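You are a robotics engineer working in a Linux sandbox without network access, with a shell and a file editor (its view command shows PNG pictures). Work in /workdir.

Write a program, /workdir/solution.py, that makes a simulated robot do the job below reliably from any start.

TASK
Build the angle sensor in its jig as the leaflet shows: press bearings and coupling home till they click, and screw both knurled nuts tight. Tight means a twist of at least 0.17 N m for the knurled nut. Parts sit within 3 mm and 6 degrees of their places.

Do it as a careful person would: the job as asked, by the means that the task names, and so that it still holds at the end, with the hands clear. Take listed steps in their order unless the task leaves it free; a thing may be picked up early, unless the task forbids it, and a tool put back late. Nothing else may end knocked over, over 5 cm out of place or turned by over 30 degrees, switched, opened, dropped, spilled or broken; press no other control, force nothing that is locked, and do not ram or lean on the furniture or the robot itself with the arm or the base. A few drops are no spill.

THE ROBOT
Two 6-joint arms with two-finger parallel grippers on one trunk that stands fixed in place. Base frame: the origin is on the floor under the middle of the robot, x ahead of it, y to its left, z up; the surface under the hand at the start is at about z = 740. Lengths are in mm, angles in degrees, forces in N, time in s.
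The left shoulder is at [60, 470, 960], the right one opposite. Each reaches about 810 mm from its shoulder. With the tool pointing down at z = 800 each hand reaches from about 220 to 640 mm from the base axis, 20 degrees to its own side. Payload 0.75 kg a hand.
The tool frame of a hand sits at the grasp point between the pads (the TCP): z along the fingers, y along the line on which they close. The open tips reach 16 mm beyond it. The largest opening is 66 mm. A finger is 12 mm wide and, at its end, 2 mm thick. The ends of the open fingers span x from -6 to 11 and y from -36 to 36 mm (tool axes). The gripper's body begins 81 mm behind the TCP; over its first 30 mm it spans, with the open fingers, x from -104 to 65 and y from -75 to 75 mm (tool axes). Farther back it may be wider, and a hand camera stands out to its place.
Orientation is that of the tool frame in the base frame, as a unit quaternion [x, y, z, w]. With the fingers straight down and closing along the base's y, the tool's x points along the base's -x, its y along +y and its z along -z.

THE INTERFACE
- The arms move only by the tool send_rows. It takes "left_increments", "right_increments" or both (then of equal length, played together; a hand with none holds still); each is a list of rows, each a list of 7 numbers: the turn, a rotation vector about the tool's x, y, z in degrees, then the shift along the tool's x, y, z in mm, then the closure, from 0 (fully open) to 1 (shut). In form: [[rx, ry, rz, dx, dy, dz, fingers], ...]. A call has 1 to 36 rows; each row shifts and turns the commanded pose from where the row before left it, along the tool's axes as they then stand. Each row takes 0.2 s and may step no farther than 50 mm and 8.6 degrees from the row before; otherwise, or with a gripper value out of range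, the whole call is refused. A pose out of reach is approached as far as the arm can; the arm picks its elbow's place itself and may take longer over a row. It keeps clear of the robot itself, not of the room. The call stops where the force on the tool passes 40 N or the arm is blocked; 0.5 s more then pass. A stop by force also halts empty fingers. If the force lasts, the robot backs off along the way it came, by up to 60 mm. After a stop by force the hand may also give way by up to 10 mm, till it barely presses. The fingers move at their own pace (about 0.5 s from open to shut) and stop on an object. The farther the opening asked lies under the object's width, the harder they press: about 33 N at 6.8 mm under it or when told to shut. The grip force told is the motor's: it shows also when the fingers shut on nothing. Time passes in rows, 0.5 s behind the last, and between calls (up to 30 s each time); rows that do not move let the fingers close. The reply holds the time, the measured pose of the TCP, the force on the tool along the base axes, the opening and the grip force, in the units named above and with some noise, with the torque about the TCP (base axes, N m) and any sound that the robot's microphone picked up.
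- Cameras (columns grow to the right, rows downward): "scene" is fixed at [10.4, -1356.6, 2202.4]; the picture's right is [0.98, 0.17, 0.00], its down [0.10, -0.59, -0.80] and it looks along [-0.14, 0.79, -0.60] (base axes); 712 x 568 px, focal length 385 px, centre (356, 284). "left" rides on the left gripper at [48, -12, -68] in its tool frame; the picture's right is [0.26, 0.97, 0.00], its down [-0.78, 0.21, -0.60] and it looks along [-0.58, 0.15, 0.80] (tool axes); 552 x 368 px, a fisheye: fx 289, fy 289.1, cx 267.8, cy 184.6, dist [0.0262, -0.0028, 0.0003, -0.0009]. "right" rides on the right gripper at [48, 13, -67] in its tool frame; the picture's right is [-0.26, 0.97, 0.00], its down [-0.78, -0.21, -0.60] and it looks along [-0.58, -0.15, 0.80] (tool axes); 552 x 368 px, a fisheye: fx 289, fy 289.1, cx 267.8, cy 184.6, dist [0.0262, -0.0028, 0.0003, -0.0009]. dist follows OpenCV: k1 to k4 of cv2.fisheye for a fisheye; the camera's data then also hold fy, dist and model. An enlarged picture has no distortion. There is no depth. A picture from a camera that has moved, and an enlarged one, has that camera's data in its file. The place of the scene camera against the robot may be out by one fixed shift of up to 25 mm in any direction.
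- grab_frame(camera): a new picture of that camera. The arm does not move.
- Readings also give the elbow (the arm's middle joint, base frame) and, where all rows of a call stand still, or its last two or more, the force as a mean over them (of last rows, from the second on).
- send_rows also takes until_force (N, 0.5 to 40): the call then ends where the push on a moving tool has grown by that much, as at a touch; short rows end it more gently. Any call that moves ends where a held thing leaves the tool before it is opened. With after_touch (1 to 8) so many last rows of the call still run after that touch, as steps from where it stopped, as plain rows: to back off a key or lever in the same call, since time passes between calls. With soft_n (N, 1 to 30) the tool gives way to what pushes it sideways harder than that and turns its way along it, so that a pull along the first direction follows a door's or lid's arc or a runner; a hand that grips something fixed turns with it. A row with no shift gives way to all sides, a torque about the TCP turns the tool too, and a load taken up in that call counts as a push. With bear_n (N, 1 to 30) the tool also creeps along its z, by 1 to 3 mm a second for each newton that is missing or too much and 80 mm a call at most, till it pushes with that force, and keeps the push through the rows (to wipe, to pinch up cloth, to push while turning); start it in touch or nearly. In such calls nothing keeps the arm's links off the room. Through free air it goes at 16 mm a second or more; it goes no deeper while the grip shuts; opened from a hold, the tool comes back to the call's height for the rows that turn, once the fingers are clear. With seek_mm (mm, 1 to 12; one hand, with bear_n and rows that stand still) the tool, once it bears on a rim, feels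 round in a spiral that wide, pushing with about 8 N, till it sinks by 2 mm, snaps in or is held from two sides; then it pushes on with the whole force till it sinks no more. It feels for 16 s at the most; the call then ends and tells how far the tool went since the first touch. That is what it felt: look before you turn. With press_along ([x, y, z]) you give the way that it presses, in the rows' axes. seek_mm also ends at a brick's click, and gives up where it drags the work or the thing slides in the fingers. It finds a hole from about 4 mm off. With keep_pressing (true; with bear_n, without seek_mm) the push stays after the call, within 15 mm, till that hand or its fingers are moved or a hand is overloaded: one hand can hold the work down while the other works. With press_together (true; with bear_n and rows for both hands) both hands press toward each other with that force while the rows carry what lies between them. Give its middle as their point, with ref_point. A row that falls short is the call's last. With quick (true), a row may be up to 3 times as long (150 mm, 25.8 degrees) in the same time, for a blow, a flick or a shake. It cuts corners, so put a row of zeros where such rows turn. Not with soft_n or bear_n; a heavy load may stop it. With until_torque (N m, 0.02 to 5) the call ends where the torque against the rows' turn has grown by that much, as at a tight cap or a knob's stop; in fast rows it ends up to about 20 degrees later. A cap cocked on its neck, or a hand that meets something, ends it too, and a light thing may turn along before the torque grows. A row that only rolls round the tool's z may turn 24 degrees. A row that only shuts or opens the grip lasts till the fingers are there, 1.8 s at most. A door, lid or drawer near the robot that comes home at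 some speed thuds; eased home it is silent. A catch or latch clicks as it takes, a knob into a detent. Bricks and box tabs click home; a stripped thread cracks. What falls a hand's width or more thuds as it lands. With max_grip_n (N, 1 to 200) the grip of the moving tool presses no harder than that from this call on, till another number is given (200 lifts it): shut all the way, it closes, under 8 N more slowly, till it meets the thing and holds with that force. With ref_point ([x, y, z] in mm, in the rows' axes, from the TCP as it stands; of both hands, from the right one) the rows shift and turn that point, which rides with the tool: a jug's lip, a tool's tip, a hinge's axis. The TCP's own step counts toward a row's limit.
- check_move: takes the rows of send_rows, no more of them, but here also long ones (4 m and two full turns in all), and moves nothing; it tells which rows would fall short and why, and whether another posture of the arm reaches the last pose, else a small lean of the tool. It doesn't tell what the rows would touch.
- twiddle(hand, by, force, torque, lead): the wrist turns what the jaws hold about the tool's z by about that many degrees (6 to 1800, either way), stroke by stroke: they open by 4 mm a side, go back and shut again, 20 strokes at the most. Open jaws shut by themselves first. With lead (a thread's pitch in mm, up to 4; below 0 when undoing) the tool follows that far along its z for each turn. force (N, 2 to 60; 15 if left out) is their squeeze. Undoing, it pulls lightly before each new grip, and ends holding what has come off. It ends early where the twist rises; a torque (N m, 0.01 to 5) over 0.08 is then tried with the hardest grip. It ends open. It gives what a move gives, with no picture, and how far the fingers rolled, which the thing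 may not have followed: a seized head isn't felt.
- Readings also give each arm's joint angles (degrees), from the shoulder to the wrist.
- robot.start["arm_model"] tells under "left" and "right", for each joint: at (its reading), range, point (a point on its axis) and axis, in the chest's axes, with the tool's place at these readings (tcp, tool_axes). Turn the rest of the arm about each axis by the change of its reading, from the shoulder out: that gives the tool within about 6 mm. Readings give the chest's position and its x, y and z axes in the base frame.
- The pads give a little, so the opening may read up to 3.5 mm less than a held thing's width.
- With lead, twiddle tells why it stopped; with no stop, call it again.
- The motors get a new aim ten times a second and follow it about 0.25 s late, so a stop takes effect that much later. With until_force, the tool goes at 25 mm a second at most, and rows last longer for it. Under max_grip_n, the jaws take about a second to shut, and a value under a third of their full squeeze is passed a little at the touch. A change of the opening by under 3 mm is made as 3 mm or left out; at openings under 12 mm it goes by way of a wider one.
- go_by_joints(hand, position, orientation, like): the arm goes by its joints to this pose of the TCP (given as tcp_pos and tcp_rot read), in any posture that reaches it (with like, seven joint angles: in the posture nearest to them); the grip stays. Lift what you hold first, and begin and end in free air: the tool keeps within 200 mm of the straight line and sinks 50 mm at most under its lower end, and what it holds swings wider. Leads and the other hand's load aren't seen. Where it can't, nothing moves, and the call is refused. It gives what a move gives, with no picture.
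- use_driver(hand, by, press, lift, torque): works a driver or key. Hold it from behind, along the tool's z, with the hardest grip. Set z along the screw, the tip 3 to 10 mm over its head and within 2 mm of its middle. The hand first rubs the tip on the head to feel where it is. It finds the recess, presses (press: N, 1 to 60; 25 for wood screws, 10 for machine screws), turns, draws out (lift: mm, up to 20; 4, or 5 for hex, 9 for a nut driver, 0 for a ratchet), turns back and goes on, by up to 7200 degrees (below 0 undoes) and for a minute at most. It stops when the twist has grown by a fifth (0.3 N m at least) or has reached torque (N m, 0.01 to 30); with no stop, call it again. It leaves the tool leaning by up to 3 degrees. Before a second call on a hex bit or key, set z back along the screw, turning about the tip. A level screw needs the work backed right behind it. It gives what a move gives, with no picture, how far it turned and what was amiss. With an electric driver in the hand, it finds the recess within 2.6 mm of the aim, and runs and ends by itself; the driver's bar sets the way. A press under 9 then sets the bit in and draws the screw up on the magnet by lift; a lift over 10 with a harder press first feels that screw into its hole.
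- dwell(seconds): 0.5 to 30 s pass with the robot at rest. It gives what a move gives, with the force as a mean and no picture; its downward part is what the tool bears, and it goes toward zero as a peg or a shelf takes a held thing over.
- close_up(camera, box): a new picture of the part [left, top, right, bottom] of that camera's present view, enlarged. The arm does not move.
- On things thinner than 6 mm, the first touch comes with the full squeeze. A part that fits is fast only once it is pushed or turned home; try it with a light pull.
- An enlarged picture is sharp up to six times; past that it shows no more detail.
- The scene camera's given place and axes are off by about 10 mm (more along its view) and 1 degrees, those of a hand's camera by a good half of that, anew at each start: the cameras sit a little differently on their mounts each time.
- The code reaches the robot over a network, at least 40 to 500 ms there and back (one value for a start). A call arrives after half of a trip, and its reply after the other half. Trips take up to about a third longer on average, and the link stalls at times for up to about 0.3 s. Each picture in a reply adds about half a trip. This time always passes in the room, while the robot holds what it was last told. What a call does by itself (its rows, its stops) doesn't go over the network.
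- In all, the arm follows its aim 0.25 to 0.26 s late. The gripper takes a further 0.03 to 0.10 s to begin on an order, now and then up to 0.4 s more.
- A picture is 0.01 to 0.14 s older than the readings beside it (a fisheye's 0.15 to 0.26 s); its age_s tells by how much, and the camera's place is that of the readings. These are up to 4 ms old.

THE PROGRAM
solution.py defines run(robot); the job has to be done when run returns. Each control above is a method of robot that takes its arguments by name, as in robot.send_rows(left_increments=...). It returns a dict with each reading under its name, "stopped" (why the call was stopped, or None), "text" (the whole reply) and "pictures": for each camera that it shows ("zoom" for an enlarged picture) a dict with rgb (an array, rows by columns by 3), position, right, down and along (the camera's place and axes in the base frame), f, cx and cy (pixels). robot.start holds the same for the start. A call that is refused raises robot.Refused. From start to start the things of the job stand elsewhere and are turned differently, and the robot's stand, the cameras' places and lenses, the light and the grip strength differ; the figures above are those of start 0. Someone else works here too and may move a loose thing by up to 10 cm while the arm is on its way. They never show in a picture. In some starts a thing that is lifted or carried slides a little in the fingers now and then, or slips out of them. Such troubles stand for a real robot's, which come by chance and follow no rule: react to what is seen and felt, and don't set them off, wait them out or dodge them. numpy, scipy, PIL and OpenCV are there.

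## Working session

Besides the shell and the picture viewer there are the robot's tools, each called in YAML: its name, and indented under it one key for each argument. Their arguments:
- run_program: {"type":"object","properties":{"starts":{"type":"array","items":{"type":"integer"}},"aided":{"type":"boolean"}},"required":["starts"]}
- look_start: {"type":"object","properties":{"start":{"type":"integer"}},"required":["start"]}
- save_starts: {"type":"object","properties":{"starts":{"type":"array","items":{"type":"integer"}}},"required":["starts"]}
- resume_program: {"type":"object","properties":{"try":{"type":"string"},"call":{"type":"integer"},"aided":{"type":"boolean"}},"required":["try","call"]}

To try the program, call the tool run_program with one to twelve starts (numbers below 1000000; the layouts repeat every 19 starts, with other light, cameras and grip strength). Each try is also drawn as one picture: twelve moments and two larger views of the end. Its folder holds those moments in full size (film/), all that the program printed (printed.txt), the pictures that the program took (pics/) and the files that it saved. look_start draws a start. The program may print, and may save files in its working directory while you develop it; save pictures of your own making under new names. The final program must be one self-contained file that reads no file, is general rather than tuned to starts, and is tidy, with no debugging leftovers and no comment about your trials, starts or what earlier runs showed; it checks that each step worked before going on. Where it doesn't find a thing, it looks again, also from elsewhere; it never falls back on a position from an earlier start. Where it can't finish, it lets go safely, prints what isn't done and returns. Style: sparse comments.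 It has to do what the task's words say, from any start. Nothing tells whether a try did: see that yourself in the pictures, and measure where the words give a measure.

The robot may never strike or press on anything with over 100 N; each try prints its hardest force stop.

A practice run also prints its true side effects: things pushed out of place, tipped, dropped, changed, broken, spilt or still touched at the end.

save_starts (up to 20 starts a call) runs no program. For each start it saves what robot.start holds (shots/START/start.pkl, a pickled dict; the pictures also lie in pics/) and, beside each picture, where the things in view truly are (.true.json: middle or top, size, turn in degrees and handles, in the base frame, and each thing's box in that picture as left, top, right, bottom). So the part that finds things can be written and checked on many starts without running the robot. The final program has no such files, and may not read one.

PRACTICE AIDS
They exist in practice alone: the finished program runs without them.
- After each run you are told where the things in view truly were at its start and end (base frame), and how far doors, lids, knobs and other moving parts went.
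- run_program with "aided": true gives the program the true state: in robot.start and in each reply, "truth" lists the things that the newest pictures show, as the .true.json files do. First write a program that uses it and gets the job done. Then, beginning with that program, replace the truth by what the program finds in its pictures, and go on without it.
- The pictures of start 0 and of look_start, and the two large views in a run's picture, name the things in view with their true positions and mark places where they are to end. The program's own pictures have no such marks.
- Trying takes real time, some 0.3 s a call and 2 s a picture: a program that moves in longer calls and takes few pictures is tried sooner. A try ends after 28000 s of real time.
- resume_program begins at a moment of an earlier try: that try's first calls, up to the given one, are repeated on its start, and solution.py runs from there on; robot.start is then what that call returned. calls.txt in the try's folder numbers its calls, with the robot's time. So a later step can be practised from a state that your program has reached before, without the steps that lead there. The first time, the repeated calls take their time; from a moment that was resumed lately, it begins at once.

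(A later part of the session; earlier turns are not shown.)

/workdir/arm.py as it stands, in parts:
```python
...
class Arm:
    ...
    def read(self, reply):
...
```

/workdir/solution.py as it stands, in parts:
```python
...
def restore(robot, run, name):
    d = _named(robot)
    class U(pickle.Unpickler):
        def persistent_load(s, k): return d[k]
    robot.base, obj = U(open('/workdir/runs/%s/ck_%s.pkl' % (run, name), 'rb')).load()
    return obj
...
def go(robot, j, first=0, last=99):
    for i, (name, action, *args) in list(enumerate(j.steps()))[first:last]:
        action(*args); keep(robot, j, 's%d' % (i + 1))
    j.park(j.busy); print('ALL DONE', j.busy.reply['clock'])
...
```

```bash
cd /workdir && for s in 13 14 16 18; do echo "== $s"; grep -n '== MOUNT\|Once more\|SABOTAGE\|LOST\|ALL DONE' runs/051_start$s/out.txt | cut -c1-150 | tail -22; ls runs/051_start$s | grep ck_t | tr '\n' ' '; done; cat dev.py; cat mk.sh
```

```text
== 13
17:== MOUNT bearing None 64.0 29
28:SABOTAGE bearing 7 [640.35 203.79 885.  ]
29:Once more, since sabotage
74:Once more, since the bearing is not where it was
91:Once more, since the bearing is not where it was
338:Once more, since the bearing is not where it was
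603:Once more, since the bearing is not where it was
764:LOST first bearing there is no way to take the bearing
ck_t232.pkl ck_t384.pkl ck_t43.pkl ck_t470.pkl ck_t72.pkl ck_t83.pkl == 14
17:== MOUNT bearing None 64.4 29
48:== MOUNT coil red 123.6 64
73:== MOUNT coil yellow 180.2 97
100:== MOUNT coil blue 230.5 125
129:== MOUNT coil blue 287.9 158
154:== MOUNT coil yellow 342.7 190
180:== MOUNT coil red 395.1 222
192:Once more, since stopped in row 7 (left hand): the held thing left the tool; the commanded pose is now the measured one
228:== MOUNT rotor None 496.1 276
248:== MOUNT collar None 544.2 307
274:== MOUNT pillar None 599.4 343
285:SABOTAGE pillar 14 [578.88 -29.77 894.37]
286:Once more, since sabotage
311:LOST pillar there is no way to take the pillar
ck_t239.pkl ck_t357.pkl ck_t371.pkl == 16
335:== MOUNT pillar None 688.0 394
361:== MOUNT pillar None 740.0 426
390:== MOUNT bridge None 795.4 460
400:Once more, since stopped in row 10 (right hand): the held thing left the tool; the commanded pose is now the measured one
435:== MOUNT bearing None 955.2 524
455:Once more, since stopped in row 4 (left hand): the held thing left the tool; the commanded pose is now the measured one
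476:== MOUNT nut None 1060.7 584
487:SABOTAGE nut 5 [ 397.06 -321.34  885.  ]
488:Once more, since sabotage
515:== MOUNT nut None 1064.4 630
525:SABOTAGE nut 13 [ 520.17 -122.73  885.  ]
526:Once more, since sabotage
542:Once more, since the nut lies otherwise than it seemed
548:Once more, since the nut lies otherwise than it seemed
558:Once more, since stopped in row 4 (right hand): the force on the tool passed its limit at 41 N (the readings are from after the stop); the command
564:LOST nut there is no way to take the nut
567:== MOUNT coupling None 1351.2 675
577:SABOTAGE coupling 7 [ 489.26 -154.88  885.  ]
578:Once more, since sabotage
615:Once more, since the coupling lay awkwardly
643:Once more, since stopped in row 2 (right hand): the force on the tool passed its limit at 40 N (the readings are from after the stop); the command
654:ALL DONE
ck_t165.pkl ck_t243.pkl ck_t354.pkl ck_t43.pkl ck_t479.pkl ck_t565.pkl ck_t599.pkl ck_t645.pkl ck_t656.pkl ck_t660.pkl ck_t674.pkl ck_t675.pkl ck_t689.pkl ck_t722.pkl ck_t757.pkl == 18
360:== MOUNT pillar None 847.2 403
386:== MOUNT pillar None 901.6 434
396:SABOTAGE pillar 6 [ 510.09 -280.75  894.5 ]
397:Once more, since sabotage
445:== MOUNT bridge None 1013.6 491
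455:SABOTAGE bridge 4 [ 555.38 -315.81  885.  ]
456:Once more, since sabotage
490:== MOUNT bearing None 1127.1 542
522:== MOUNT nut None 1196.4 585
533:SABOTAGE nut 14 [ 492.22 -148.96  885.  ]
534:Once more, since sabotage
544:Once more, since the nut lies otherwise than it seemed
559:Once more, since the nut lay awkwardly
579:Once more, since stopped in row 3 (right hand): the held thing left the tool; the commanded pose is now the measured one
593:== MOUNT nut None 1200.2 669
603:SABOTAGE nut 14 [ 466.94 -273.18  885.  ]
604:Once more, since sabotage
618:LOST nut there is no way to take the nut
621:== MOUNT coupling None 1526.0 692
631:SABOTAGE coupling 2 [ 417.56 -236.18  843.27]
632:Once more, since sabotage
678:ALL DONE
ck_t142.pkl ck_t218.pkl ck_t300.pkl ck_t314.pkl ck_t363.pkl ck_t448.pkl ck_t506.pkl ck_t602.pkl ck_t610.pkl ck_t633.pkl ck_t661.pkl ck_t684.pkl ck_t692.pkl ck_t706.pkl import sys, pickle, time, traceback
np.set_printoptions(precision=2, suppress=True, linewidth=190)
class Logged:
    def __init__(s, robot):
        s.r = robot; s.start = robot.start; s.Refused = robot.Refused; s.log = [('start', {}, s.slim(robot.start), {})]; s.base = 0
    def slim(s, r):
        r = dict(r)
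        if 'pictures' in r: r['pictures'] = {k: {a: b for a, b in p.items() if a != 'rgb'} for k, p in r['pictures'].items()}
        return r
    def note(s, things=None, T=None, blockers=(), **kw):
        d = s.log[-1][3]; d.update(kw)
        if things is not None:
            names = {id(v): k for k, v in {**SHAPES, **FINGERS}.items()}
            d.setdefault('draw', []).append(([(names.get(id(a)), T @ B) for a, B in things], [(names.get(id(a)), B) for a, B in blockers]))
    def __getattr__(s, name):
        f = getattr(s.r, name)
        def call(**kw):
            t = time.time(); r = f(**kw); s.log.append((name, kw, s.slim(r), {'real': time.time() - t})); return r
        return call
def logged(main):
    def run(robot):
        out = sys.stdout; sys.stdout = open('out.txt', 'w', buffering=1); R = Logged(robot); t = time.time()
        try: main(R)
        except BaseException: traceback.print_exc(file=sys.stdout); print('EXC', traceback.format_exc()[-600:], file=out)
        finally:
            pickle.dump(R.log, open('log.pkl', 'wb')); sys.stdout = out; print('calls', len(R.log) - 1, 'real %.0f' % (time.time() - t), 'cpu %.0f' % time.process_time())
    return run
def _named(robot):
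    d = {'robot': robot, **{'s:' + k: v for k, v in SHAPES.items()}, **{'f:%d' % k: v for k, v in FINGERS.items()}}
    d.update({'c:' + k: v for k, v in globals().items() if isinstance(v, type) and getattr(v, '__module__', None) == Shape.__module__})
    return d
def keep(robot, obj, name):
    ids = {id(v): k for k, v in _named(robot).items()}
    class P(pickle.Pickler):
        def persistent_id(s, o): return ids.get(id(o))
    n = robot.base + len(robot.log) - 1
    with open('ck_%s.pkl' % name, 'wb') as f: P(f).dump((n, obj))
    print('CHECKPOINT', name, 'call', n)
def restore(robot, run, name):
    d = _named(robot)
    class U(pickle.Unpickler):
        def persistent_load(s, k): return d[k]
    robot.base, obj = U(open('/workdir/runs/%s/ck_%s.pkl' % (run, name), 'rb')).load()
    return obj
cat vis.py parts.py arm.py hand.py plan.py dev.py x.py task.py $1 > solution.py
```

```bash
cd /workdir && cat > mkres.sh <<'EOF'
cat > e_r.py <<EOT
@logged
def run(robot):
    j = restore(robot, '$1', '$2')
    for h in j.left, j.right: h.read(robot.start)
    go(robot, j, $3, $4)
EOT
sh mk.sh e_r.py
EOF
sh mkres.sh 051_start14 t371 9 10; tail -7 solution.py; cat arm.py
```

```text
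            ('coupling', self.mount, 'coupling', (0, 0, 62), [72]),
        ]
@logged
def run(robot):
    j = restore(robot, '051_start14', 't371')
    for h in j.left, j.right: h.read(robot.start)
    go(robot, j, 9, 10)
class Trouble(Exception):
    """A step did not work and can be tried again."""


    """A part is no longer where it was mounted."""


class Toppled(Exception):
    """The rotor has been pushed out of its bearing."""


class Lost(Exception):
    """The job cannot go on."""


def tool_pose(p, heading, tilt):
    """The tool leaning by tilt from straight down, its fingers pointing toward heading."""
    return pose(p, rot([0, 0, np.radians(heading)]) @ np.diag([-1.0, 1, -1]) @ rot([0, -np.radians(tilt), 0]))


def between(A, B, step=30.0, turn=6.0):
    """Evenly spaced poses on the straight way from A (left out) to B."""
    shift, spin = B[:3, 3] - A[:3, 3], rotvec(B[:3, :3] @ A[:3, :3].T)
    n = max(1, int(np.ceil(max(np.linalg.norm(shift) / step, np.degrees(np.linalg.norm(spin)) / turn))))
    return [pose(A[:3, 3] + shift * t, rot(spin * t) @ A[:3, :3]) for t in np.arange(1, n + 1) / n]


class Chain:
    """Kinematics of one arm in the base frame."""
    USED = [0, 1, 3, 4, 5, 6]
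    STIFFNESS = np.array([155, 300, 300, 40, 155, 40]) * 1000.0

    def __init__(self, start, side):
        model = start['arm_model'][side]
        chest = pose(start['chest position'], Rot.from_matrix(np.array(start['chest axes']).T).as_matrix())
        self.rest, self.range = np.radians(model['at'])[self.USED], np.radians(model['range'])[self.USED]
        self.points = apply(chest, model['point'])[self.USED]
        axes = (np.array(model['axis']) @ chest[:3, :3].T)[self.USED]
        self.axes = axes / np.linalg.norm(axes, axis=1)[:, None]
        self.tip = chest @ pose(model['tcp'], Rot.from_matrix(np.array(model['tool_axes']).T).as_matrix())

    def links(self, q):
        """Tool pose, Jacobian and joint places."""
        T, P, A = np.eye(4), np.zeros((6, 3)), np.zeros((6, 3))
        for i, (p, a, d) in enumerate(zip(self.points, self.axes, q - self.rest)):
            P[i], A[i], R = apply(T, p), T[:3, :3] @ a, rot(a * d)
            T = T @ pose(p - R @ p, R)
        T = T @ self.tip
        return T, np.vstack([np.cross(A, T[:3, 3] - P).T, A.T]), P

    def fk(self, q):
        return self.links(q)[0]

    def ik(self, T, q):
        q, scale = np.array(q, float), np.array([1, 1, 1, 200, 200, 200])
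        for _ in range(40):
            F, J, _ = self.links(q)
            miss = scale * np.r_[T[:3, 3] - F[:3, 3], rotvec(T[:3, :3] @ F[:3, :3].T)]
            if np.abs(miss).max() < 1e-3:
                break
            J = J * scale[:, None]
            step = np.linalg.solve(J.T @ J + np.eye(6), J.T @ miss)
            q += step * min(1, 0.4 / np.abs(step).max())
        return q

    def play(self, q):
        """How far each joint's aim has to lie off the joint before it moves down or up."""
        T, _, P = self.links(q)
        elbow, wrist, tip = (np.hypot(*(p - P[1])[:2]) / 1000 for p in (P[2], P[4], T[:3, 3]))
        upper, fore, hand = elbow + wrist + tip / 2, wrist + tip / 2 - 1.5 * elbow, tip - wrist
        low = [-0.17, -0.723 - 2.027 * upper, -0.213 - 1.091 * fore, -0.205, -0.224 - 1.432 * hand, -0.018]
        high = [0.148, 0.212 - 0.582 * upper, 0.842 - 1.706 * fore, 0.053, 0.13 - 1.432 * hand, 0.225]
        return np.radians(low), np.radians(high)


class Arm:
    """One soft arm: keeps track of its aim and leads its joints through their friction."""

    def __init__(self, robot, side):
        self.robot, self.side, self.chain = robot, side, Chain(robot.start, side)
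        self.closure, self.aim, self.bias, self.clicked = 0.0, None, np.zeros(6), False
        self.read(robot.start)

    def read(self, reply):
        self.reply, side = reply, self.side
        self.tcp = pose(reply[side + '_tcp_pos'], Rot.from_quat(reply[side + '_tcp_rot']).as_matrix())
        self.q = self.chain.ik(self.tcp, np.radians(reply[side + '_joint angles'])[Chain.USED])
        self.gap = reply[side + '_grip_width']
        self.force = np.array(reply.get(side + '_mean force', reply[side + '_contact_force']))
        self.torque = np.array(reply[side + '_torque'])
        self.clicked |= 'snap' in reply['text']

    def jump(self, T):
        """Goes to a pose through free air, which also makes the aim known."""
        self.read(self.robot.go_by_joints(hand=self.side, position=T[:3, 3].tolist(),
                                          orientation=Rot.from_matrix(T[:3, :3]).as_quat().tolist()))
        self.aim, self.bias = self.chain.ik(T, self.q), np.zeros(6)

    def send(self, aims, closures=None):
        rows, T = [], self.chain.fk(self.aim)
        for aim, closure in zip(aims, closures or [self.closure] * len(aims)):
            for U in between(T, self.chain.fk(aim), 48, 8.4):
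                D, T = inv(T) @ U, U
                rows.append(np.r_[np.degrees(rotvec(D[:3, :3])), D[:3, 3], closure].round(6).tolist())
            self.aim, self.closure = aim, closure
        for i in range(0, len(rows), 36):
            self.play_rows(rows[i:i + 36])

    def play_rows(self, rows):
        self.read(self.robot.send_rows(**{self.side + '_increments': rows}))
        if self.reply['stopped'] or 'out of reach' in self.reply['text']:
            self.aim = None
            raise Trouble(self.reply['stopped'] or 'the arm fell short')

    def regain(self):
        """After a stop: rises into free air and makes the aim known again."""
        self.read(self.robot.dwell(seconds=1))
        for inward in 0, 0.02, 0.04:
            way = ((430, 0.6 * self.chain.points[1, 1], 0) - self.tcp[:3, 3]) * [1, 1, 0]
            still, rise = ([0, 0, 0, *(k * (inward * way + (0, 0, 7)) @ self.tcp[:3, :3]).tolist(), self.closure]
                           for k in (0, 1))
            self.read(self.robot.send_rows(**{self.side + '_increments': [still] * 4 + [rise] * 9}))
            try:
                return self.jump(pose(0.05 * way + (0, 0, 25)) @ self.tcp)
            except self.robot.Refused:
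                continue
        raise Lost('the %s arm is stuck' % self.side)

    def follow(self, path, learn=0.5, closures=None):
        """Moves through these joint angles."""
        aims, lean = [], np.zeros(6)
        for last, q in zip([self.q] + path, path):
            low, high = self.chain.play(q)
            lean = np.clip(lean + (q - last) / np.radians(0.04), -1, 1)
            lead = self.bias + (high + low) / 2 + lean * (high - low) / 2
            aims += [q + lead] if aims else [last + lead, q + lead]
        self.send(aims + aims[-1:], closures and closures[:1] + closures + closures[-1:])
        self.bias += learn * (path[-1] - self.q).clip(-0.01, 0.01)

    def bearing_down(self, q, force, point):
        """The aim under which a point of the tool pushes straight down.

        Only the shoulder leads. The other joints just bear their load, so that they don't jerk when it gives."""
        T, J, _ = self.chain.links(q)
        push = np.array([0, 0, -force])
        bend = J.T @ np.r_[push, np.cross(T[:3, :3] @ point, push)] / Chain.STIFFNESS
        low, high = self.chain.play(q)
        lean = np.clip(bend / 0.004, -1, 1) * [0, 1, -1, -1, -1, -1]
        return q + self.bias + (high + low) / 2 + lean * (high - low) / 2 + bend

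    def relax(self):
        """The aim under which no joint pulls either way."""
        return self.q + self.bias + np.mean(self.chain.play(self.q), 0)
```

resume_program:
  try: "051_start14"
  call: 371
  aided: true

```text
start 14: the program ran to its end; ended at 806 s after 59 calls; force stops 0; side effects: none; picture: runs/052_start14/film.png
truly, at the start (base frame, mm): red coil middle [437.0, 288.0, 759.0], turned -76.0 degrees; yellow coil middle [482.0, 369.0, 759.0], turned -76.0 degrees; blue coil middle [421.0, 354.0, 759.0], turned -76.0 degrees; red coil middle [513.0, 237.0, 759.0], turned -76.0 degrees; yellow coil middle [453.0, 222.0, 759.0], turned -76.0 degrees; blue coil middle [498.0, 303.0, 759.0], turned -76.0 degrees; sensor rotor middle [634.0, -201.0, 784.0], turned -103.0 degrees; brass collar middle [555.0, -234.0, 751.0], turned -103.0 degrees; bearing bridge middle [687.0, -284.0, 752.0], turned -103.0 degrees; white pillar middle [612.0, -298.0, 767.0], turned -103.0 degrees; white pillar middle [600.0, -352.0, 767.0], turned -103.0 degrees; knurled nut middle [544.0, -285.0, 753.0], turned -103.0 degrees; ball bearing middle [569.0, 279.0, 750.0], turned -76.0 degrees; knurled nut middle [531.0, -339.0, 753.0], turned -103.0 degrees; shaft coupling middle [568.0, -177.0, 759.0], turned -103.0 degrees; stator plate middle [540.0, 0.0, 784.0], turned -90.0 degrees
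truly, at the end (base frame, mm): red coil middle [558.0, -32.0, 773.0], turned -16.0 degrees; yellow coil middle [505.0, -1.0, 773.0], turned -5.0 degrees; blue coil middle [522.0, -31.0, 773.0], turned -41.0 degrees; red coil middle [522.0, 31.0, 773.0], turned -121.0 degrees; yellow coil middle [576.0, -1.0, 773.0], turned -16.0 degrees; sensor rotor middle [540.0, 0.0, 797.0], turned -105.0 degrees; brass collar middle [540.0, 0.0, 796.0], turned -65.0 degrees; bearing bridge middle [687.0, -284.0, 752.0], turned -103.0 degrees; white pillar middle [612.0, -298.0, 767.0], turned -103.0 degrees; white pillar middle [540.0, 64.0, 781.0], turned 143.0 degrees; knurled nut middle [543.0, -285.0, 753.0], turned -103.0 degrees; ball bearing middle [569.0, 279.0, 750.0], turned -77.0 degrees; knurled nut middle [531.0, -339.0, 753.0], turned -103.0 degrees; coil holder middle [494.0, 302.0, 743.0], turned -77.0 degrees; rotor parts holder middle [614.0, -268.0, 748.0], turned -103.0 degrees; stator plate middle [540.0, 0.0, 784.0], turned -90.0 degrees
calls 59 real 121 cpu 23
```

```bash
cd /workdir && grep 'Once more\|turn over\|INSPECT\|ALL DONE\|Trace\|Lost' runs/052_start14/out.txt | cut -c1-170; sh mkres.sh 051_start18 t692 14 15
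```

```text
turn over 5 2.5293472421324923 [ 0.32  0.28 -0.91]
Once more, since the pillar lay awkwardly
INSPECT pillar 0.77 [-0.4  -0.42 -0.18  0.09  0.1   0.  ] [([540.0, 64.0, 781.0], 0)]
ALL DONE 805.8
```

resume_program:
  try: "051_start18"
  call: 692
  aided: true

```text
start 18: the program ran to its end; ended at 1983 s after 158 calls; force stops 0; side effects: none; picture: runs/053_start18/film.png
truly, at the start (base frame, mm): red coil middle [425.0, 251.0, 759.0], turned -64.0 degrees; blue coil middle [395.0, 312.0, 759.0], turned -64.0 degrees; red coil middle [510.0, 217.0, 759.0], turned -64.0 degrees; yellow coil middle [455.0, 190.0, 759.0], turned -64.0 degrees; blue coil middle [480.0, 278.0, 759.0], turned -64.0 degrees; sensor rotor middle [477.0, -236.0, 784.0], turned -90.0 degrees; brass collar middle [406.0, -286.0, 751.0], turned -90.0 degrees; bearing bridge middle [546.0, -307.0, 752.0], turned -90.0 degrees; white pillar middle [476.0, -336.0, 767.0], turned -90.0 degrees; white pillar middle [476.0, -391.0, 767.0], turned -90.0 degrees; knurled nut middle [406.0, -338.0, 753.0], turned -90.0 degrees; ball bearing middle [555.0, 271.0, 750.0], turned -64.0 degrees; knurled nut middle [406.0, -394.0, 753.0], turned -90.0 degrees; shaft coupling middle [407.0, -228.0, 759.0], turned -90.0 degrees; rotor parts holder middle [471.0, -306.0, 748.0], turned -90.0 degrees; stator plate middle [540.0, 0.0, 784.0], turned -90.0 degrees
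truly, at the end (base frame, mm): red coil middle [558.0, -31.0, 773.0], turned -136.0 degrees; yellow coil middle [504.0, 1.0, 773.0], turned 26.0 degrees; blue coil middle [522.0, -31.0, 773.0], turned -3.0 degrees; red coil middle [523.0, 32.0, 773.0], turned -16.0 degrees; yellow coil middle [577.0, 0.0, 773.0], turned -120.0 degrees; blue coil middle [559.0, 31.0, 773.0], turned -51.0 degrees; sensor rotor middle [540.0, 0.0, 797.0], turned -56.0 degrees; brass collar middle [541.0, 0.0, 796.0], turned -141.0 degrees; bearing bridge middle [540.0, 0.0, 808.0], turned -90.0 degrees; white pillar middle [540.0, -64.0, 781.0], turned 164.0 degrees; white pillar middle [541.0, 64.0, 781.0], turned -113.0 degrees; knurled nut middle [540.0, 64.0, 823.0], turned 62.0 degrees; ball bearing middle [540.0, 0.0, 815.0], turned -150.0 degrees; knurled nut middle [540.0, -64.0, 817.0], turned 170.0 degrees; shaft coupling middle [406.0, -228.0, 759.0], turned -91.0 degrees; rotor parts holder middle [471.0, -306.0, 748.0], turned -91.0 degrees
calls 158 real 629 cpu 113
```

```bash
cd /workdir && mkdir -p old/v54 && python3 final.py && python3 lint.py; python3 smoke.py 044_start30 2>&1 | tail -5; cp vis.py parts.py arm.py hand.py plan.py task.py main.py solution.py old/v54/; wc -l solution.py; grep -n 'DEV\|truth\|pickle\|open(' solution.py; head -30 solution.py; cat final.py
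```

```text
undefined set()
1685 lines; longest 119 []
  File "<string>", line 728, in snap
  File "/workdir/smoke.py", line 21, in call
    r['pictures'][kw['camera']]['rgb']=im(files[s.k]); s.k+=1
    ~~~~~~~~~~~~~^^^^^^^^^^^^^^
KeyError: 'left'
1684 solution.py
"""Builds the angle sensor: bearing, six coils, rotor, collar, pillars, bridge, bearing, nuts, coupling.

Models of the fixtures and parts are fitted to the hand cameras' pictures, which also corrects the arms' readings."""
import copy
from collections import namedtuple

import cv2
import numpy as np
from scipy.spatial import ConvexHull
from scipy.spatial.transform import Rotation as Rot

Match = namedtuple('Match', 'T share proof doubt')


def rot(v):
    return cv2.Rodrigues(np.asarray(v, float))[0]


def rotvec(R):
    return Rot.from_matrix(R).as_rotvec()


def pose(p=(0, 0, 0), R=None):
    T = np.eye(4)
    T[:3, 3] = p
    if R is not None:
        T[:3, :3] = R
    return T


import re
head = """\"\"\"Builds the angle sensor: bearing, six coils, rotor, collar, pillars, bridge, bearing, nuts, coupling.

Models of the fixtures and parts are fitted to the hand cameras' pictures, which also corrects the arms' readings.\"\"\"
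"""
text = head + '\n\n'.join(open(f).read().strip('\n') + '\n' for f in 'vis.py parts.py arm.py hand.py plan.py task.py main.py'.split())
text = ''.join(l for l in text.splitlines(True) if not l.rstrip().endswith('# DEV'))
open('solution.py', 'w').write(text)
```

run_program:
  starts: [65,66,67,68,69,70,71,72,73,74,75,76]
  aided: false

```text
start 65: the program ran to its end; ended at 1435 s after 824 calls; force stops 0; side effects: none; picture: runs/054_start65/film.png
truly, at the start (base frame, mm): red coil middle [409.0, 304.0, 759.0], turned -103.0 degrees; yellow coil middle [485.0, 356.0, 759.0], turned -103.0 degrees; blue coil middle [424.0, 370.0, 759.0], turned -103.0 degrees; red coil middle [454.0, 224.0, 759.0], turned -103.0 degrees; yellow coil middle [394.0, 237.0, 759.0], turned -103.0 degrees; blue coil middle [470.0, 290.0, 759.0], turned -103.0 degrees; sensor rotor middle [596.0, -246.0, 784.0], turned -92.0 degrees; brass collar middle [524.0, -293.0, 751.0], turned -92.0 degrees; bearing bridge middle [663.0, -318.0, 752.0], turned -92.0 degrees; white pillar middle [592.0, -345.0, 767.0], turned -92.0 degrees; white pillar middle [590.0, -400.0, 767.0], turned -92.0 degrees; ball bearing middle [541.0, 315.0, 750.0], turned -103.0 degrees; knurled nut middle [522.0, -345.0, 753.0], turned -92.0 degrees; ball bearing middle [523.0, 237.0, 750.0], turned -103.0 degrees; knurled nut middle [520.0, -401.0, 753.0], turned -92.0 degrees; shaft coupling middle [526.0, -235.0, 759.0], turned -92.0 degrees
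truly, at the end (base frame, mm): red coil middle [558.0, -31.0, 773.0], turned -24.0 degrees; yellow coil middle [504.0, 1.0, 773.0], turned -29.0 degrees; blue coil middle [522.0, -31.0, 773.0], turned -30.0 degrees; red coil middle [522.0, 32.0, 773.0], turned -25.0 degrees; blue coil middle [558.0, 31.0, 773.0], turned -85.0 degrees; sensor rotor middle [540.0, 0.0, 797.0], turned -37.0 degrees; bearing bridge middle [540.0, 0.0, 808.0], turned -90.0 degrees; white pillar middle [540.0, -64.0, 781.0], turned -7.0 degrees; white pillar middle [540.0, 64.0, 781.0], turned -107.0 degrees; ball bearing middle [540.0, 0.0, 765.0], turned -175.0 degrees; knurled nut middle [540.0, -64.0, 817.0], turned -60.0 degrees; ball bearing middle [540.0, 0.0, 815.0], turned -175.0 degrees; knurled nut middle [540.0, 64.0, 817.0], turned -119.0 degrees; shaft coupling middle [540.0, 0.0, 835.0], turned -121.0 degrees; coil holder middle [466.0, 291.0, 743.0], turned -103.0 degrees; rotor parts holder middle [588.0, -315.0, 748.0], turned -92.0 degrees
Once more, since the coil is not where it was
Once more, since stopped in row 6 (left hand): the held thing left the tool; the commanded pose is now the measured one
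The angle sensor is built.

start 66: the program ran to its end; ended at 1447 s after 908 calls; force stops 0; side effects: none; picture: runs/054_start66/film.png
truly, at the start (base frame, mm): red coil middle [449.0, 269.0, 759.0], turned -100.0 degrees; yellow coil middle [522.0, 325.0, 759.0], turned -100.0 degrees; blue coil middle [461.0, 336.0, 759.0], turned -100.0 degrees; red coil middle [498.0, 191.0, 759.0], turned -100.0 degrees; yellow coil middle [437.0, 202.0, 759.0], turned -100.0 degrees; blue coil middle [510.0, 258.0, 759.0], turned -100.0 degrees; sensor rotor middle [610.0, -222.0, 784.0], turned -80.0 degrees; brass collar middle [550.0, -283.0, 751.0], turned -80.0 degrees; bearing bridge middle [691.0, -279.0, 752.0], turned -80.0 degrees; white pillar middle [627.0, -321.0, 767.0], turned -80.0 degrees; white pillar middle [637.0, -375.0, 767.0], turned -80.0 degrees; ball bearing middle [580.0, 286.0, 750.0], turned -100.0 degrees; knurled nut middle [559.0, -335.0, 753.0], turned -80.0 degrees; ball bearing middle [566.0, 208.0, 750.0], turned -100.0 degrees; knurled nut middle [568.0, -390.0, 753.0], turned -80.0 degrees; shaft coupling middle [540.0, -226.0, 759.0], turned -80.0 degrees
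truly, at the end (base frame, mm): red coil middle [558.0, -31.0, 773.0], turned -30.0 degrees; yellow coil middle [504.0, 1.0, 773.0], turned -46.0 degrees; blue coil middle [522.0, -30.0, 773.0], turned -55.0 degrees; red coil middle [522.0, 32.0, 773.0], turned -155.0 degrees; blue coil middle [558.0, 31.0, 773.0], turned -99.0 degrees; sensor rotor middle [540.0, 0.0, 797.0], turned -118.0 degrees; bearing bridge middle [539.0, 1.0, 808.0], turned -90.0 degrees; white pillar middle [539.0, -64.0, 781.0], turned -4.0 degrees; white pillar middle [540.0, 64.0, 781.0], turned -96.0 degrees; knurled nut middle [540.0, -64.0, 817.0], turned -3.0 degrees; ball bearing middle [539.0, 1.0, 815.0], turned -147.0 degrees; knurled nut middle [540.0, 64.0, 817.0], turned -114.0 degrees; shaft coupling middle [540.0, 0.0, 835.0], turned -132.0 degrees; coil holder middle [506.0, 259.0, 743.0], turned -100.0 degrees; rotor parts holder middle [616.0, -292.0, 748.0], turned -80.0 degrees; stator plate middle [540.0, 0.0, 784.0], turned -90.0 degrees
The angle sensor is built.

start 67: the program ran to its end; ended at 1663 s after 858 calls; force stops 0; side effects: none; picture: runs/054_start67/film.png
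truly, at the start (base frame, mm): red coil middle [414.0, 262.0, 759.0], turned -101.0 degrees; yellow coil middle [488.0, 317.0, 759.0], turned -101.0 degrees; blue coil middle [427.0, 328.0, 759.0], turned -101.0 degrees; red coil middle [462.0, 183.0, 759.0], turned -101.0 degrees; yellow coil middle [401.0, 195.0, 759.0], turned -101.0 degrees; blue coil middle [475.0, 250.0, 759.0], turned -101.0 degrees; sensor rotor middle [509.0, -234.0, 784.0], turned -99.0 degrees; brass collar middle [432.0, -273.0, 751.0], turned -99.0 degrees; bearing bridge middle [567.0, -314.0, 752.0], turned -99.0 degrees; white pillar middle [493.0, -333.0, 767.0], turned -99.0 degrees; white pillar middle [485.0, -387.0, 767.0], turned -99.0 degrees; ball bearing middle [545.0, 277.0, 750.0], turned -101.0 degrees; knurled nut middle [424.0, -324.0, 753.0], turned -99.0 degrees; ball bearing middle [530.0, 199.0, 750.0], turned -101.0 degrees; knurled nut middle [415.0, -379.0, 753.0], turned -99.0 degrees; shaft coupling middle [441.0, -215.0, 759.0], turned -99.0 degrees
truly, at the end (base frame, mm): red coil middle [557.0, -31.0, 773.0], turned -45.0 degrees; yellow coil middle [504.0, 0.0, 773.0], turned -41.0 degrees; blue coil middle [522.0, -31.0, 773.0], turned -35.0 degrees; red coil middle [522.0, 31.0, 773.0], turned -46.0 degrees; blue coil middle [558.0, 31.0, 773.0], turned -95.0 degrees; sensor rotor middle [540.0, 0.0, 797.0], turned -7.0 degrees; bearing bridge middle [540.0, 0.0, 808.0], turned -90.0 degrees; white pillar middle [539.0, -64.0, 781.0], turned 18.0 degrees; white pillar middle [539.0, 64.0, 781.0], turned -113.0 degrees; ball bearing middle [540.0, 0.0, 765.0], turned -61.0 degrees; knurled nut middle [540.0, -64.0, 817.0], turned 4.0 degrees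; ball bearing middle [540.0, 0.0, 815.0], turned -170.0 degrees; knurled nut middle [540.0, 64.0, 817.0], turned -161.0 degrees; shaft coupling middle [540.0, 0.0, 835.0], turned -40.0 degrees; rotor parts holder middle [492.0, -303.0, 748.0], turned -99.0 degrees; coil holder middle [471.0, 251.0, 743.0], turned -101.0 degrees
Once more, since the collar is not where it was
The angle sensor is built.

start 68: the program ran to its end; ended at 1396 s after 831 calls; force stops 0; side effects: none; picture: runs/054_start68/film.png
truly, at the start (base frame, mm): red coil middle [522.0, 326.0, 759.0], turned -98.0 degrees; yellow coil middle [594.0, 384.0, 759.0], turned -98.0 degrees; blue coil middle [532.0, 393.0, 759.0], turned -98.0 degrees; red coil middle [574.0, 249.0, 759.0], turned -98.0 degrees; yellow coil middle [512.0, 258.0, 759.0], turned -98.0 degrees; blue coil middle [584.0, 316.0, 759.0], turned -98.0 degrees; sensor rotor middle [647.0, -213.0, 784.0], turned -102.0 degrees; brass collar middle [568.0, -248.0, 751.0], turned -102.0 degrees; bearing bridge middle [701.0, -296.0, 752.0], turned -102.0 degrees; white pillar middle [626.0, -311.0, 767.0], turned -102.0 degrees; white pillar middle [615.0, -365.0, 767.0], turned -102.0 degrees; ball bearing middle [653.0, 347.0, 750.0], turned -98.0 degrees; knurled nut middle [557.0, -299.0, 753.0], turned -102.0 degrees; ball bearing middle [641.0, 268.0, 750.0], turned -98.0 degrees; knurled nut middle [546.0, -353.0, 753.0], turned -102.0 degrees; shaft coupling middle [580.0, -191.0, 759.0], turned -102.0 degrees
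truly, at the end (base frame, mm): red coil middle [558.0, -31.0, 773.0], turned -49.0 degrees; yellow coil middle [504.0, 1.0, 773.0], turned -56.0 degrees; blue coil middle [522.0, -31.0, 773.0], turned -65.0 degrees; red coil middle [522.0, 31.0, 773.0], turned -60.0 degrees; blue coil middle [558.0, 31.0, 773.0], turned -106.0 degrees; sensor rotor middle [541.0, 0.0, 797.0], turned -111.0 degrees; bearing bridge middle [541.0, 0.0, 808.0], turned -90.0 degrees; white pillar middle [540.0, -64.0, 781.0], turned -40.0 degrees; white pillar middle [541.0, 64.0, 781.0], turned -118.0 degrees; knurled nut middle [540.0, -63.0, 817.0], turned -129.0 degrees; ball bearing middle [541.0, 0.0, 815.0], turned -84.0 degrees; knurled nut middle [540.0, 65.0, 817.0], turned -129.0 degrees; shaft coupling middle [541.0, 1.0, 835.0], turned -30.0 degrees; coil holder middle [580.0, 317.0, 743.0], turned -98.0 degrees; rotor parts holder middle [627.0, -281.0, 748.0], turned -102.0 degrees; stator plate middle [540.0, 1.0, 784.0], turned -90.0 degrees
The angle sensor is built.

start 69: the program ran to its end; ended at 1517 s after 952 calls; force stops 0; side effects: none; picture: runs/054_start69/film.png
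truly, at the start (base frame, mm): red coil middle [452.0, 240.0, 759.0], turned -86.0 degrees; yellow coil middle [509.0, 312.0, 759.0], turned -86.0 degrees; blue coil middle [447.0, 307.0, 759.0], turned -86.0 degrees; red coil middle [518.0, 176.0, 759.0], turned -86.0 degrees; yellow coil middle [456.0, 172.0, 759.0], turned -86.0 degrees; blue coil middle [514.0, 244.0, 759.0], turned -86.0 degrees; sensor rotor middle [630.0, -209.0, 784.0], turned -96.0 degrees; brass collar middle [555.0, -252.0, 751.0], turned -96.0 degrees; bearing bridge middle [692.0, -286.0, 752.0], turned -96.0 degrees; white pillar middle [619.0, -308.0, 767.0], turned -96.0 degrees; white pillar middle [614.0, -363.0, 767.0], turned -96.0 degrees; ball bearing middle [575.0, 288.0, 750.0], turned -86.0 degrees; knurled nut middle [550.0, -303.0, 753.0], turned -96.0 degrees; ball bearing middle [580.0, 208.0, 750.0], turned -86.0 degrees; knurled nut middle [544.0, -359.0, 753.0], turned -96.0 degrees; shaft coupling middle [561.0, -194.0, 759.0], turned -96.0 degrees
truly, at the end (base frame, mm): red coil middle [559.0, -31.0, 773.0], turned -16.0 degrees; blue coil middle [523.0, -31.0, 773.0], turned -10.0 degrees; red coil middle [523.0, 31.0, 773.0], turned -134.0 degrees; yellow coil middle [505.0, 0.0, 773.0], turned -10.0 degrees; blue coil middle [559.0, 31.0, 773.0], turned 0.0 degrees; sensor rotor middle [541.0, 0.0, 797.0], turned -56.0 degrees; bearing bridge middle [541.0, 0.0, 808.0], turned -90.0 degrees; white pillar middle [540.0, -64.0, 781.0], turned -106.0 degrees; white pillar middle [540.0, 64.0, 781.0], turned -26.0 degrees; ball bearing middle [540.0, 0.0, 765.0], turned -156.0 degrees; knurled nut middle [540.0, -64.0, 817.0], turned -132.0 degrees; ball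 bearing middle [541.0, 0.0, 815.0], turned -55.0 degrees; knurled nut middle [540.0, 64.0, 817.0], turned -120.0 degrees; shaft coupling middle [541.0, 0.0, 835.0], turned -145.0 degrees; coil holder middle [510.0, 243.0, 743.0], turned -86.0 degrees; rotor parts holder middle [617.0, -278.0, 748.0], turned -96.0 degrees
Once more, since stopped in row 8 (left hand): the held thing left the tool; the commanded pose is now the measured one
Once more, since stopped in row 6 (left hand): the held thing left the tool; the commanded pose is now the measured one
Once more, since the coupling would not go in
Once more, since the coupling would not go in
Once more, since the coupling would not go in
The angle sensor is built.

start 70: the program ran to its end; ended at 1292 s after 751 calls; force stops 0; side effects: none; picture: runs/054_start70/film.png
truly, at the start (base frame, mm): red coil middle [537.0, 301.0, 759.0], turned -95.0 degrees; red coil middle [593.0, 228.0, 759.0], turned -95.0 degrees; yellow coil middle [531.0, 233.0, 759.0], turned -95.0 degrees; blue coil middle [599.0, 296.0, 759.0], turned -95.0 degrees; sensor rotor middle [515.0, -202.0, 784.0], turned -86.0 degrees; brass collar middle [449.0, -256.0, 751.0], turned -86.0 degrees; bearing bridge middle [590.0, -267.0, 752.0], turned -86.0 degrees; white pillar middle [522.0, -301.0, 767.0], turned -86.0 degrees; white pillar middle [525.0, -356.0, 767.0], turned -86.0 degrees; ball bearing middle [667.0, 330.0, 750.0], turned -95.0 degrees; knurled nut middle [452.0, -308.0, 753.0], turned -86.0 degrees; ball bearing middle [659.0, 250.0, 750.0], turned -95.0 degrees; knurled nut middle [456.0, -364.0, 753.0], turned -86.0 degrees; shaft coupling middle [445.0, -198.0, 759.0], turned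 -86.0 degrees; stator plate middle [540.0, 0.0, 784.0], turned -90.0 degrees; rotor parts holder middle [515.0, -272.0, 748.0], turned -86.0 degrees
truly, at the end (base frame, mm): red coil middle [557.0, -32.0, 773.0], turned -165.0 degrees; yellow coil middle [503.0, 0.0, 773.0], turned -149.0 degrees; blue coil middle [521.0, -32.0, 773.0], turned -63.0 degrees; red coil middle [522.0, 31.0, 773.0], turned -69.0 degrees; blue coil middle [558.0, 30.0, 773.0], turned 165.0 degrees; sensor rotor middle [540.0, 0.0, 797.0], turned 4.0 degrees; bearing bridge middle [540.0, 0.0, 808.0], turned -90.0 degrees; white pillar middle [540.0, -64.0, 781.0], turned 28.0 degrees; white pillar middle [539.0, 63.0, 781.0], turned -130.0 degrees; knurled nut middle [540.0, -64.0, 817.0], turned -8.0 degrees; ball bearing middle [540.0, 0.0, 815.0], turned -93.0 degrees; knurled nut middle [540.0, 64.0, 817.0], turned 16.0 degrees; shaft coupling middle [540.0, 0.0, 835.0], turned 5.0 degrees; rotor parts holder middle [515.0, -272.0, 748.0], turned -86.0 degrees; coil holder middle [595.0, 296.0, 743.0], turned -95.0 degrees; stator plate middle [540.0, 0.0, 784.0], turned -90.0 degrees
Once more, since something is in the way
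The angle sensor is built.

start 71: the program ran to its end; ended at 1639 s after 803 calls; force stops 0; side effects: none; picture: runs/054_start71/film.png
truly, at the start (base frame, mm): red coil middle [437.0, 288.0, 759.0], turned -76.0 degrees; yellow coil middle [482.0, 369.0, 759.0], turned -76.0 degrees; blue coil middle [421.0, 355.0, 759.0], turned -76.0 degrees; red coil middle [513.0, 237.0, 759.0], turned -76.0 degrees; yellow coil middle [453.0, 222.0, 759.0], turned -76.0 degrees; blue coil middle [497.0, 303.0, 759.0], turned -76.0 degrees; sensor rotor middle [635.0, -200.0, 784.0], turned -103.0 degrees; brass collar middle [555.0, -234.0, 751.0], turned -103.0 degrees; bearing bridge middle [687.0, -284.0, 752.0], turned -103.0 degrees; white pillar middle [612.0, -298.0, 767.0], turned -103.0 degrees; white pillar middle [600.0, -352.0, 767.0], turned -103.0 degrees; ball bearing middle [550.0, 357.0, 750.0], turned -76.0 degrees; knurled nut middle [544.0, -284.0, 753.0], turned -103.0 degrees; ball bearing middle [569.0, 279.0, 750.0], turned -76.0 degrees; knurled nut middle [531.0, -339.0, 753.0], turned -103.0 degrees; shaft coupling middle [568.0, -177.0, 759.0], turned -103.0 degrees
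truly, at the end (base frame, mm): red coil middle [558.0, -31.0, 773.0], turned -19.0 degrees; yellow coil middle [504.0, 1.0, 773.0], turned -5.0 degrees; blue coil middle [522.0, -31.0, 773.0], turned -34.0 degrees; red coil middle [522.0, 32.0, 773.0], turned -31.0 degrees; blue coil middle [558.0, 32.0, 773.0], turned -176.0 degrees; sensor rotor middle [540.0, 1.0, 797.0], turned -70.0 degrees; bearing bridge middle [540.0, 1.0, 808.0], turned -89.0 degrees; white pillar middle [540.0, -64.0, 781.0], turned -125.0 degrees; white pillar middle [540.0, 64.0, 781.0], turned -28.0 degrees; knurled nut middle [540.0, -64.0, 817.0], turned -148.0 degrees; ball bearing middle [540.0, 1.0, 815.0], turned -70.0 degrees; knurled nut middle [540.0, 64.0, 817.0], turned -133.0 degrees; shaft coupling middle [540.0, 1.0, 835.0], turned -66.0 degrees; coil holder middle [494.0, 302.0, 743.0], turned -76.0 degrees; rotor parts holder middle [614.0, -268.0, 748.0], turned -103.0 degrees; stator plate middle [540.0, 0.0, 784.0], turned -90.0 degrees
The angle sensor is built.

start 72: the program ran to its end; ended at 1310 s after 794 calls; force stops 0; side effects: none; picture: runs/054_start72/film.png
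truly, at the start (base frame, mm): red coil middle [502.0, 272.0, 759.0], turned -93.0 degrees; red coil middle [560.0, 202.0, 759.0], turned -93.0 degrees; yellow coil middle [498.0, 205.0, 759.0], turned -93.0 degrees; blue coil middle [564.0, 270.0, 759.0], turned -93.0 degrees; sensor rotor middle [551.0, -240.0, 784.0], turned -84.0 degrees; brass collar middle [486.0, -297.0, 751.0], turned -84.0 degrees; bearing bridge middle [627.0, -302.0, 752.0], turned -84.0 degrees; white pillar middle [561.0, -339.0, 767.0], turned -84.0 degrees; white pillar middle [567.0, -394.0, 767.0], turned -84.0 degrees; ball bearing middle [630.0, 306.0, 750.0], turned -93.0 degrees; knurled nut middle [492.0, -349.0, 753.0], turned -84.0 degrees; ball bearing middle [626.0, 227.0, 750.0], turned -93.0 degrees; knurled nut middle [498.0, -405.0, 753.0], turned -84.0 degrees; shaft coupling middle [480.0, -239.0, 759.0], turned -84.0 degrees; rotor parts holder middle [553.0, -310.0, 748.0], turned -84.0 degrees; stator plate middle [540.0, 0.0, 784.0], turned -90.0 degrees
truly, at the end (base frame, mm): yellow coil middle [504.0, 0.0, 773.0], turned -150.0 degrees; blue coil middle [522.0, -31.0, 773.0], turned -75.0 degrees; red coil middle [522.0, 31.0, 773.0], turned -60.0 degrees; blue coil middle [558.0, 31.0, 773.0], turned 170.0 degrees; sensor rotor middle [540.0, 0.0, 797.0], turned -30.0 degrees; bearing bridge middle [540.0, 0.0, 808.0], turned -90.0 degrees; white pillar middle [540.0, 64.0, 781.0], turned -11.0 degrees; white pillar middle [539.0, -64.0, 781.0], turned 17.0 degrees; knurled nut middle [540.0, -64.0, 817.0], turned 20.0 degrees; knurled nut middle [540.0, 64.0, 817.0], turned -105.0 degrees; shaft coupling middle [540.0, 0.0, 835.0], turned -139.0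 degrees; rotor parts holder middle [553.0, -310.0, 748.0], turned -84.0 degrees; coil holder middle [560.0, 270.0, 743.0], turned -93.0 degrees; stator plate middle [540.0, 0.0, 784.0], turned -90.0 degrees
Once more, since stopped in row 6 (left hand): the held thing left the tool; the commanded pose is now the measured one
The angle sensor is built.

start 73: the program ran to its end; ended at 1358 s after 835 calls; force stops 0; side effects: none; picture: runs/054_start73/film.png
truly, at the start (base frame, mm): red coil middle [571.0, 253.0, 759.0], turned -77.0 degrees; yellow coil middle [616.0, 333.0, 759.0], turned -77.0 degrees; blue coil middle [556.0, 320.0, 759.0], turned -77.0 degrees; red coil middle [646.0, 201.0, 759.0], turned -77.0 degrees; yellow coil middle [586.0, 187.0, 759.0], turned -77.0 degrees; blue coil middle [631.0, 267.0, 759.0], turned -77.0 degrees; sensor rotor middle [508.0, -206.0, 784.0], turned -118.0 degrees; brass collar middle [423.0, -217.0, 751.0], turned -118.0 degrees; bearing bridge middle [537.0, -301.0, 752.0], turned -118.0 degrees; white pillar middle [461.0, -294.0, 767.0], turned -118.0 degrees; white pillar middle [435.0, -343.0, 767.0], turned -118.0 degrees; ball bearing middle [685.0, 320.0, 750.0], turned -77.0 degrees; knurled nut middle [398.0, -263.0, 753.0], turned -118.0 degrees; ball bearing middle [702.0, 242.0, 750.0], turned -77.0 degrees; knurled nut middle [372.0, -312.0, 753.0], turned -118.0 degrees; shaft coupling middle [450.0, -166.0, 759.0], turned -118.0 degrees
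truly, at the end (base frame, mm): blue coil middle [522.0, -31.0, 773.0], turned -71.0 degrees; red coil middle [523.0, 31.0, 773.0], turned -90.0 degrees; yellow coil middle [504.0, 1.0, 773.0], turned -31.0 degrees; blue coil middle [558.0, 31.0, 773.0], turned -173.0 degrees; sensor rotor middle [540.0, 0.0, 797.0], turned -37.0 degrees; bearing bridge middle [540.0, 0.0, 808.0], turned -90.0 degrees; white pillar middle [539.0, -64.0, 781.0], turned -4.0 degrees; white pillar middle [540.0, 64.0, 781.0], turned -24.0 degrees; ball bearing middle [540.0, 0.0, 815.0], turned -97.0 degrees; knurled nut middle [540.0, 64.0, 817.0], turned 166.0 degrees; shaft coupling middle [540.0, 0.0, 835.0], turned -46.0 degrees; rotor parts holder middle [470.0, -265.0, 748.0], turned -118.0 degrees; coil holder middle [627.0, 266.0, 743.0], turned -77.0 degrees; stator plate middle [540.0, 0.0, 784.0], turned -90.0 degrees
The angle sensor is built.

start 74: the program ran to its end; ended at 1451 s after 853 calls; force stops 0; side effects: none; picture: runs/054_start74/film.png
truly, at the start (base frame, mm): red coil middle [492.0, 291.0, 759.0], turned -63.0 degrees; red coil middle [578.0, 258.0, 759.0], turned -63.0 degrees; yellow coil middle [523.0, 230.0, 759.0], turned -63.0 degrees; blue coil middle [547.0, 319.0, 759.0], turned -63.0 degrees; sensor rotor middle [566.0, -259.0, 784.0], turned -91.0 degrees; brass collar middle [494.0, -307.0, 751.0], turned -91.0 degrees; bearing bridge middle [634.0, -330.0, 752.0], turned -91.0 degrees; white pillar middle [563.0, -359.0, 767.0], turned -91.0 degrees; white pillar middle [562.0, -414.0, 767.0], turned -91.0 degrees; knurled nut middle [493.0, -359.0, 753.0], turned -91.0 degrees; ball bearing middle [622.0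, 312.0, 750.0], turned -63.0 degrees; knurled nut middle [492.0, -415.0, 753.0], turned -91.0 degrees; shaft coupling middle [496.0, -249.0, 759.0], turned -91.0 degrees; rotor parts holder middle [559.0, -329.0, 748.0], turned -91.0 degrees; stator plate middle [540.0, 0.0, 784.0], turned -90.0 degrees
truly, at the end (base frame, mm): blue coil middle [522.0, -31.0, 773.0], turned -4.0 degrees; red coil middle [522.0, 32.0, 773.0], turned -120.0 degrees; yellow coil middle [504.0, 0.0, 773.0], turned -6.0 degrees; blue coil middle [558.0, 31.0, 773.0], turned -61.0 degrees; sensor rotor middle [540.0, 0.0, 797.0], turned -104.0 degrees; bearing bridge middle [540.0, 0.0, 808.0], turned -90.0 degrees; white pillar middle [540.0, -64.0, 781.0], turned -135.0 degrees; white pillar middle [540.0, 64.0, 781.0], turned -110.0 degrees; ball bearing middle [540.0, 0.0, 765.0], turned -36.0 degrees; knurled nut middle [540.0, -64.0, 817.0], turned 10.0 degrees; ball bearing middle [540.0, 0.0, 815.0], turned -30.0 degrees; knurled nut middle [540.0, 64.0, 817.0], turned -117.0 degrees; shaft coupling middle [540.0, 0.0, 835.0], turned -10.0 degrees; coil holder middle [544.0, 317.0, 743.0], turned -63.0 degrees; rotor parts holder middle [559.0, -329.0, 748.0], turned -91.0 degrees; stator plate middle [540.0, 0.0, 784.0], turned -90.0 degrees
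Once more, since something is in the way
Once more, since the coil has to be taken anew
Once more, since the coil is not where it was
The angle sensor is built.

start 75: the program ran to its end; ended at 1697 s after 810 calls; force stops 0; side effects: none; picture: runs/054_start75/film.png
truly, at the start (base frame, mm): red coil middle [425.0, 251.0, 759.0], turned -64.0 degrees; yellow coil middle [450.0, 339.0, 759.0], turned -64.0 degrees; blue coil middle [394.0, 312.0, 759.0], turned -64.0 degrees; red coil middle [510.0, 217.0, 759.0], turned -64.0 degrees; yellow coil middle [455.0, 190.0, 759.0], turned -64.0 degrees; blue coil middle [480.0, 278.0, 759.0], turned -64.0 degrees; sensor rotor middle [477.0, -236.0, 784.0], turned -90.0 degrees; brass collar middle [406.0, -286.0, 751.0], turned -90.0 degrees; bearing bridge middle [546.0, -306.0, 752.0], turned -90.0 degrees; white pillar middle [476.0, -336.0, 767.0], turned -90.0 degrees; white pillar middle [476.0, -391.0, 767.0], turned -90.0 degrees; ball bearing middle [520.0, 343.0, 750.0], turned -64.0 degrees; knurled nut middle [406.0, -338.0, 753.0], turned -90.0 degrees; ball bearing middle [555.0, 271.0, 750.0], turned -64.0 degrees; knurled nut middle [406.0, -394.0, 753.0], turned -90.0 degrees; shaft coupling middle [407.0, -228.0, 759.0], turned -90.0 degrees
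truly, at the end (base frame, mm): red coil middle [559.0, -31.0, 773.0], turned -138.0 degrees; yellow coil middle [505.0, 0.0, 773.0], turned 24.0 degrees; blue coil middle [522.0, -31.0, 773.0], turned -165.0 degrees; red coil middle [523.0, 31.0, 773.0], turned -15.0 degrees; blue coil middle [559.0, 31.0, 773.0], turned -52.0 degrees; sensor rotor middle [540.0, 0.0, 797.0], turned -11.0 degrees; bearing bridge middle [541.0, 0.0, 808.0], turned -90.0 degrees; white pillar middle [541.0, -64.0, 781.0], turned -2.0 degrees; white pillar middle [540.0, 64.0, 781.0], turned -120.0 degrees; ball bearing middle [540.0, 0.0, 765.0], turned -15.0 degrees; knurled nut middle [540.0, 64.0, 817.0], turned 17.0 degrees; ball bearing middle [541.0, 0.0, 815.0], turned -64.0 degrees; rotor parts holder middle [471.0, -306.0, 748.0], turned -90.0 degrees; coil holder middle [477.0, 277.0, 743.0], turned -64.0 degrees; stator plate middle [540.0, 0.0, 784.0], turned -90.0 degrees
Once more, since something is in the way
The angle sensor is built.

start 76: the program ran to its end; ended at 1435 s after 804 calls; force stops 0; side effects: none; picture: runs/054_start76/film.png
truly, at the start (base frame, mm): red coil middle [402.0, 259.0, 759.0], turned -60.0 degrees; yellow coil middle [421.0, 349.0, 759.0], turned -60.0 degrees; blue coil middle [368.0, 318.0, 759.0], turned -60.0 degrees; red coil middle [490.0, 232.0, 759.0], turned -60.0 degrees; yellow coil middle [437.0, 201.0, 759.0], turned -60.0 degrees; blue coil middle [456.0, 291.0, 759.0], turned -60.0 degrees; sensor rotor middle [543.0, -230.0, 784.0], turned -68.0 degrees; brass collar middle [497.0, -303.0, 751.0], turned -68.0 degrees; bearing bridge middle [635.0, -268.0, 752.0], turned -68.0 degrees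; white pillar middle [581.0, -323.0, 767.0], turned -68.0 degrees; white pillar middle [602.0, -373.0, 767.0], turned -68.0 degrees; ball bearing middle [491.0, 357.0, 750.0], turned -60.0 degrees; knurled nut middle [517.0, -351.0, 753.0], turned -68.0 degrees; ball bearing middle [531.0, 289.0, 750.0], turned -60.0 degrees; knurled nut middle [539.0, -403.0, 753.0], turned -68.0 degrees; shaft coupling middle [475.0, -249.0, 759.0], turned -68.0 degrees
truly, at the end (base frame, mm): red coil middle [558.0, -32.0, 773.0], turned 32.0 degrees; yellow coil middle [504.0, 0.0, 773.0], turned 30.0 degrees; blue coil middle [522.0, -32.0, 773.0], turned -173.0 degrees; red coil middle [522.0, 31.0, 773.0], turned -6.0 degrees; blue coil middle [558.0, 31.0, 773.0], turned -46.0 degrees; sensor rotor middle [540.0, 0.0, 797.0], turned 14.0 degrees; bearing bridge middle [540.0, -1.0, 808.0], turned -90.0 degrees; white pillar middle [541.0, 64.0, 781.0], turned 6.0 degrees; white pillar middle [539.0, -64.0, 781.0], turned 15.0 degrees; ball bearing middle [540.0, 0.0, 765.0], turned 5.0 degrees; knurled nut middle [540.0, 64.0, 817.0], turned 20.0 degrees; ball bearing middle [540.0, -1.0, 815.0], turned -6.0 degrees; knurled nut middle [540.0, -64.0, 817.0], turned -71.0 degrees; shaft coupling middle [540.0, 0.0, 835.0], turned -11.0 degrees; coil holder middle [452.0, 289.0, 743.0], turned -60.0 degrees; rotor parts holder middle [565.0, -297.0, 748.0], turned -68.0 degrees
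The angle sensor is built.
```

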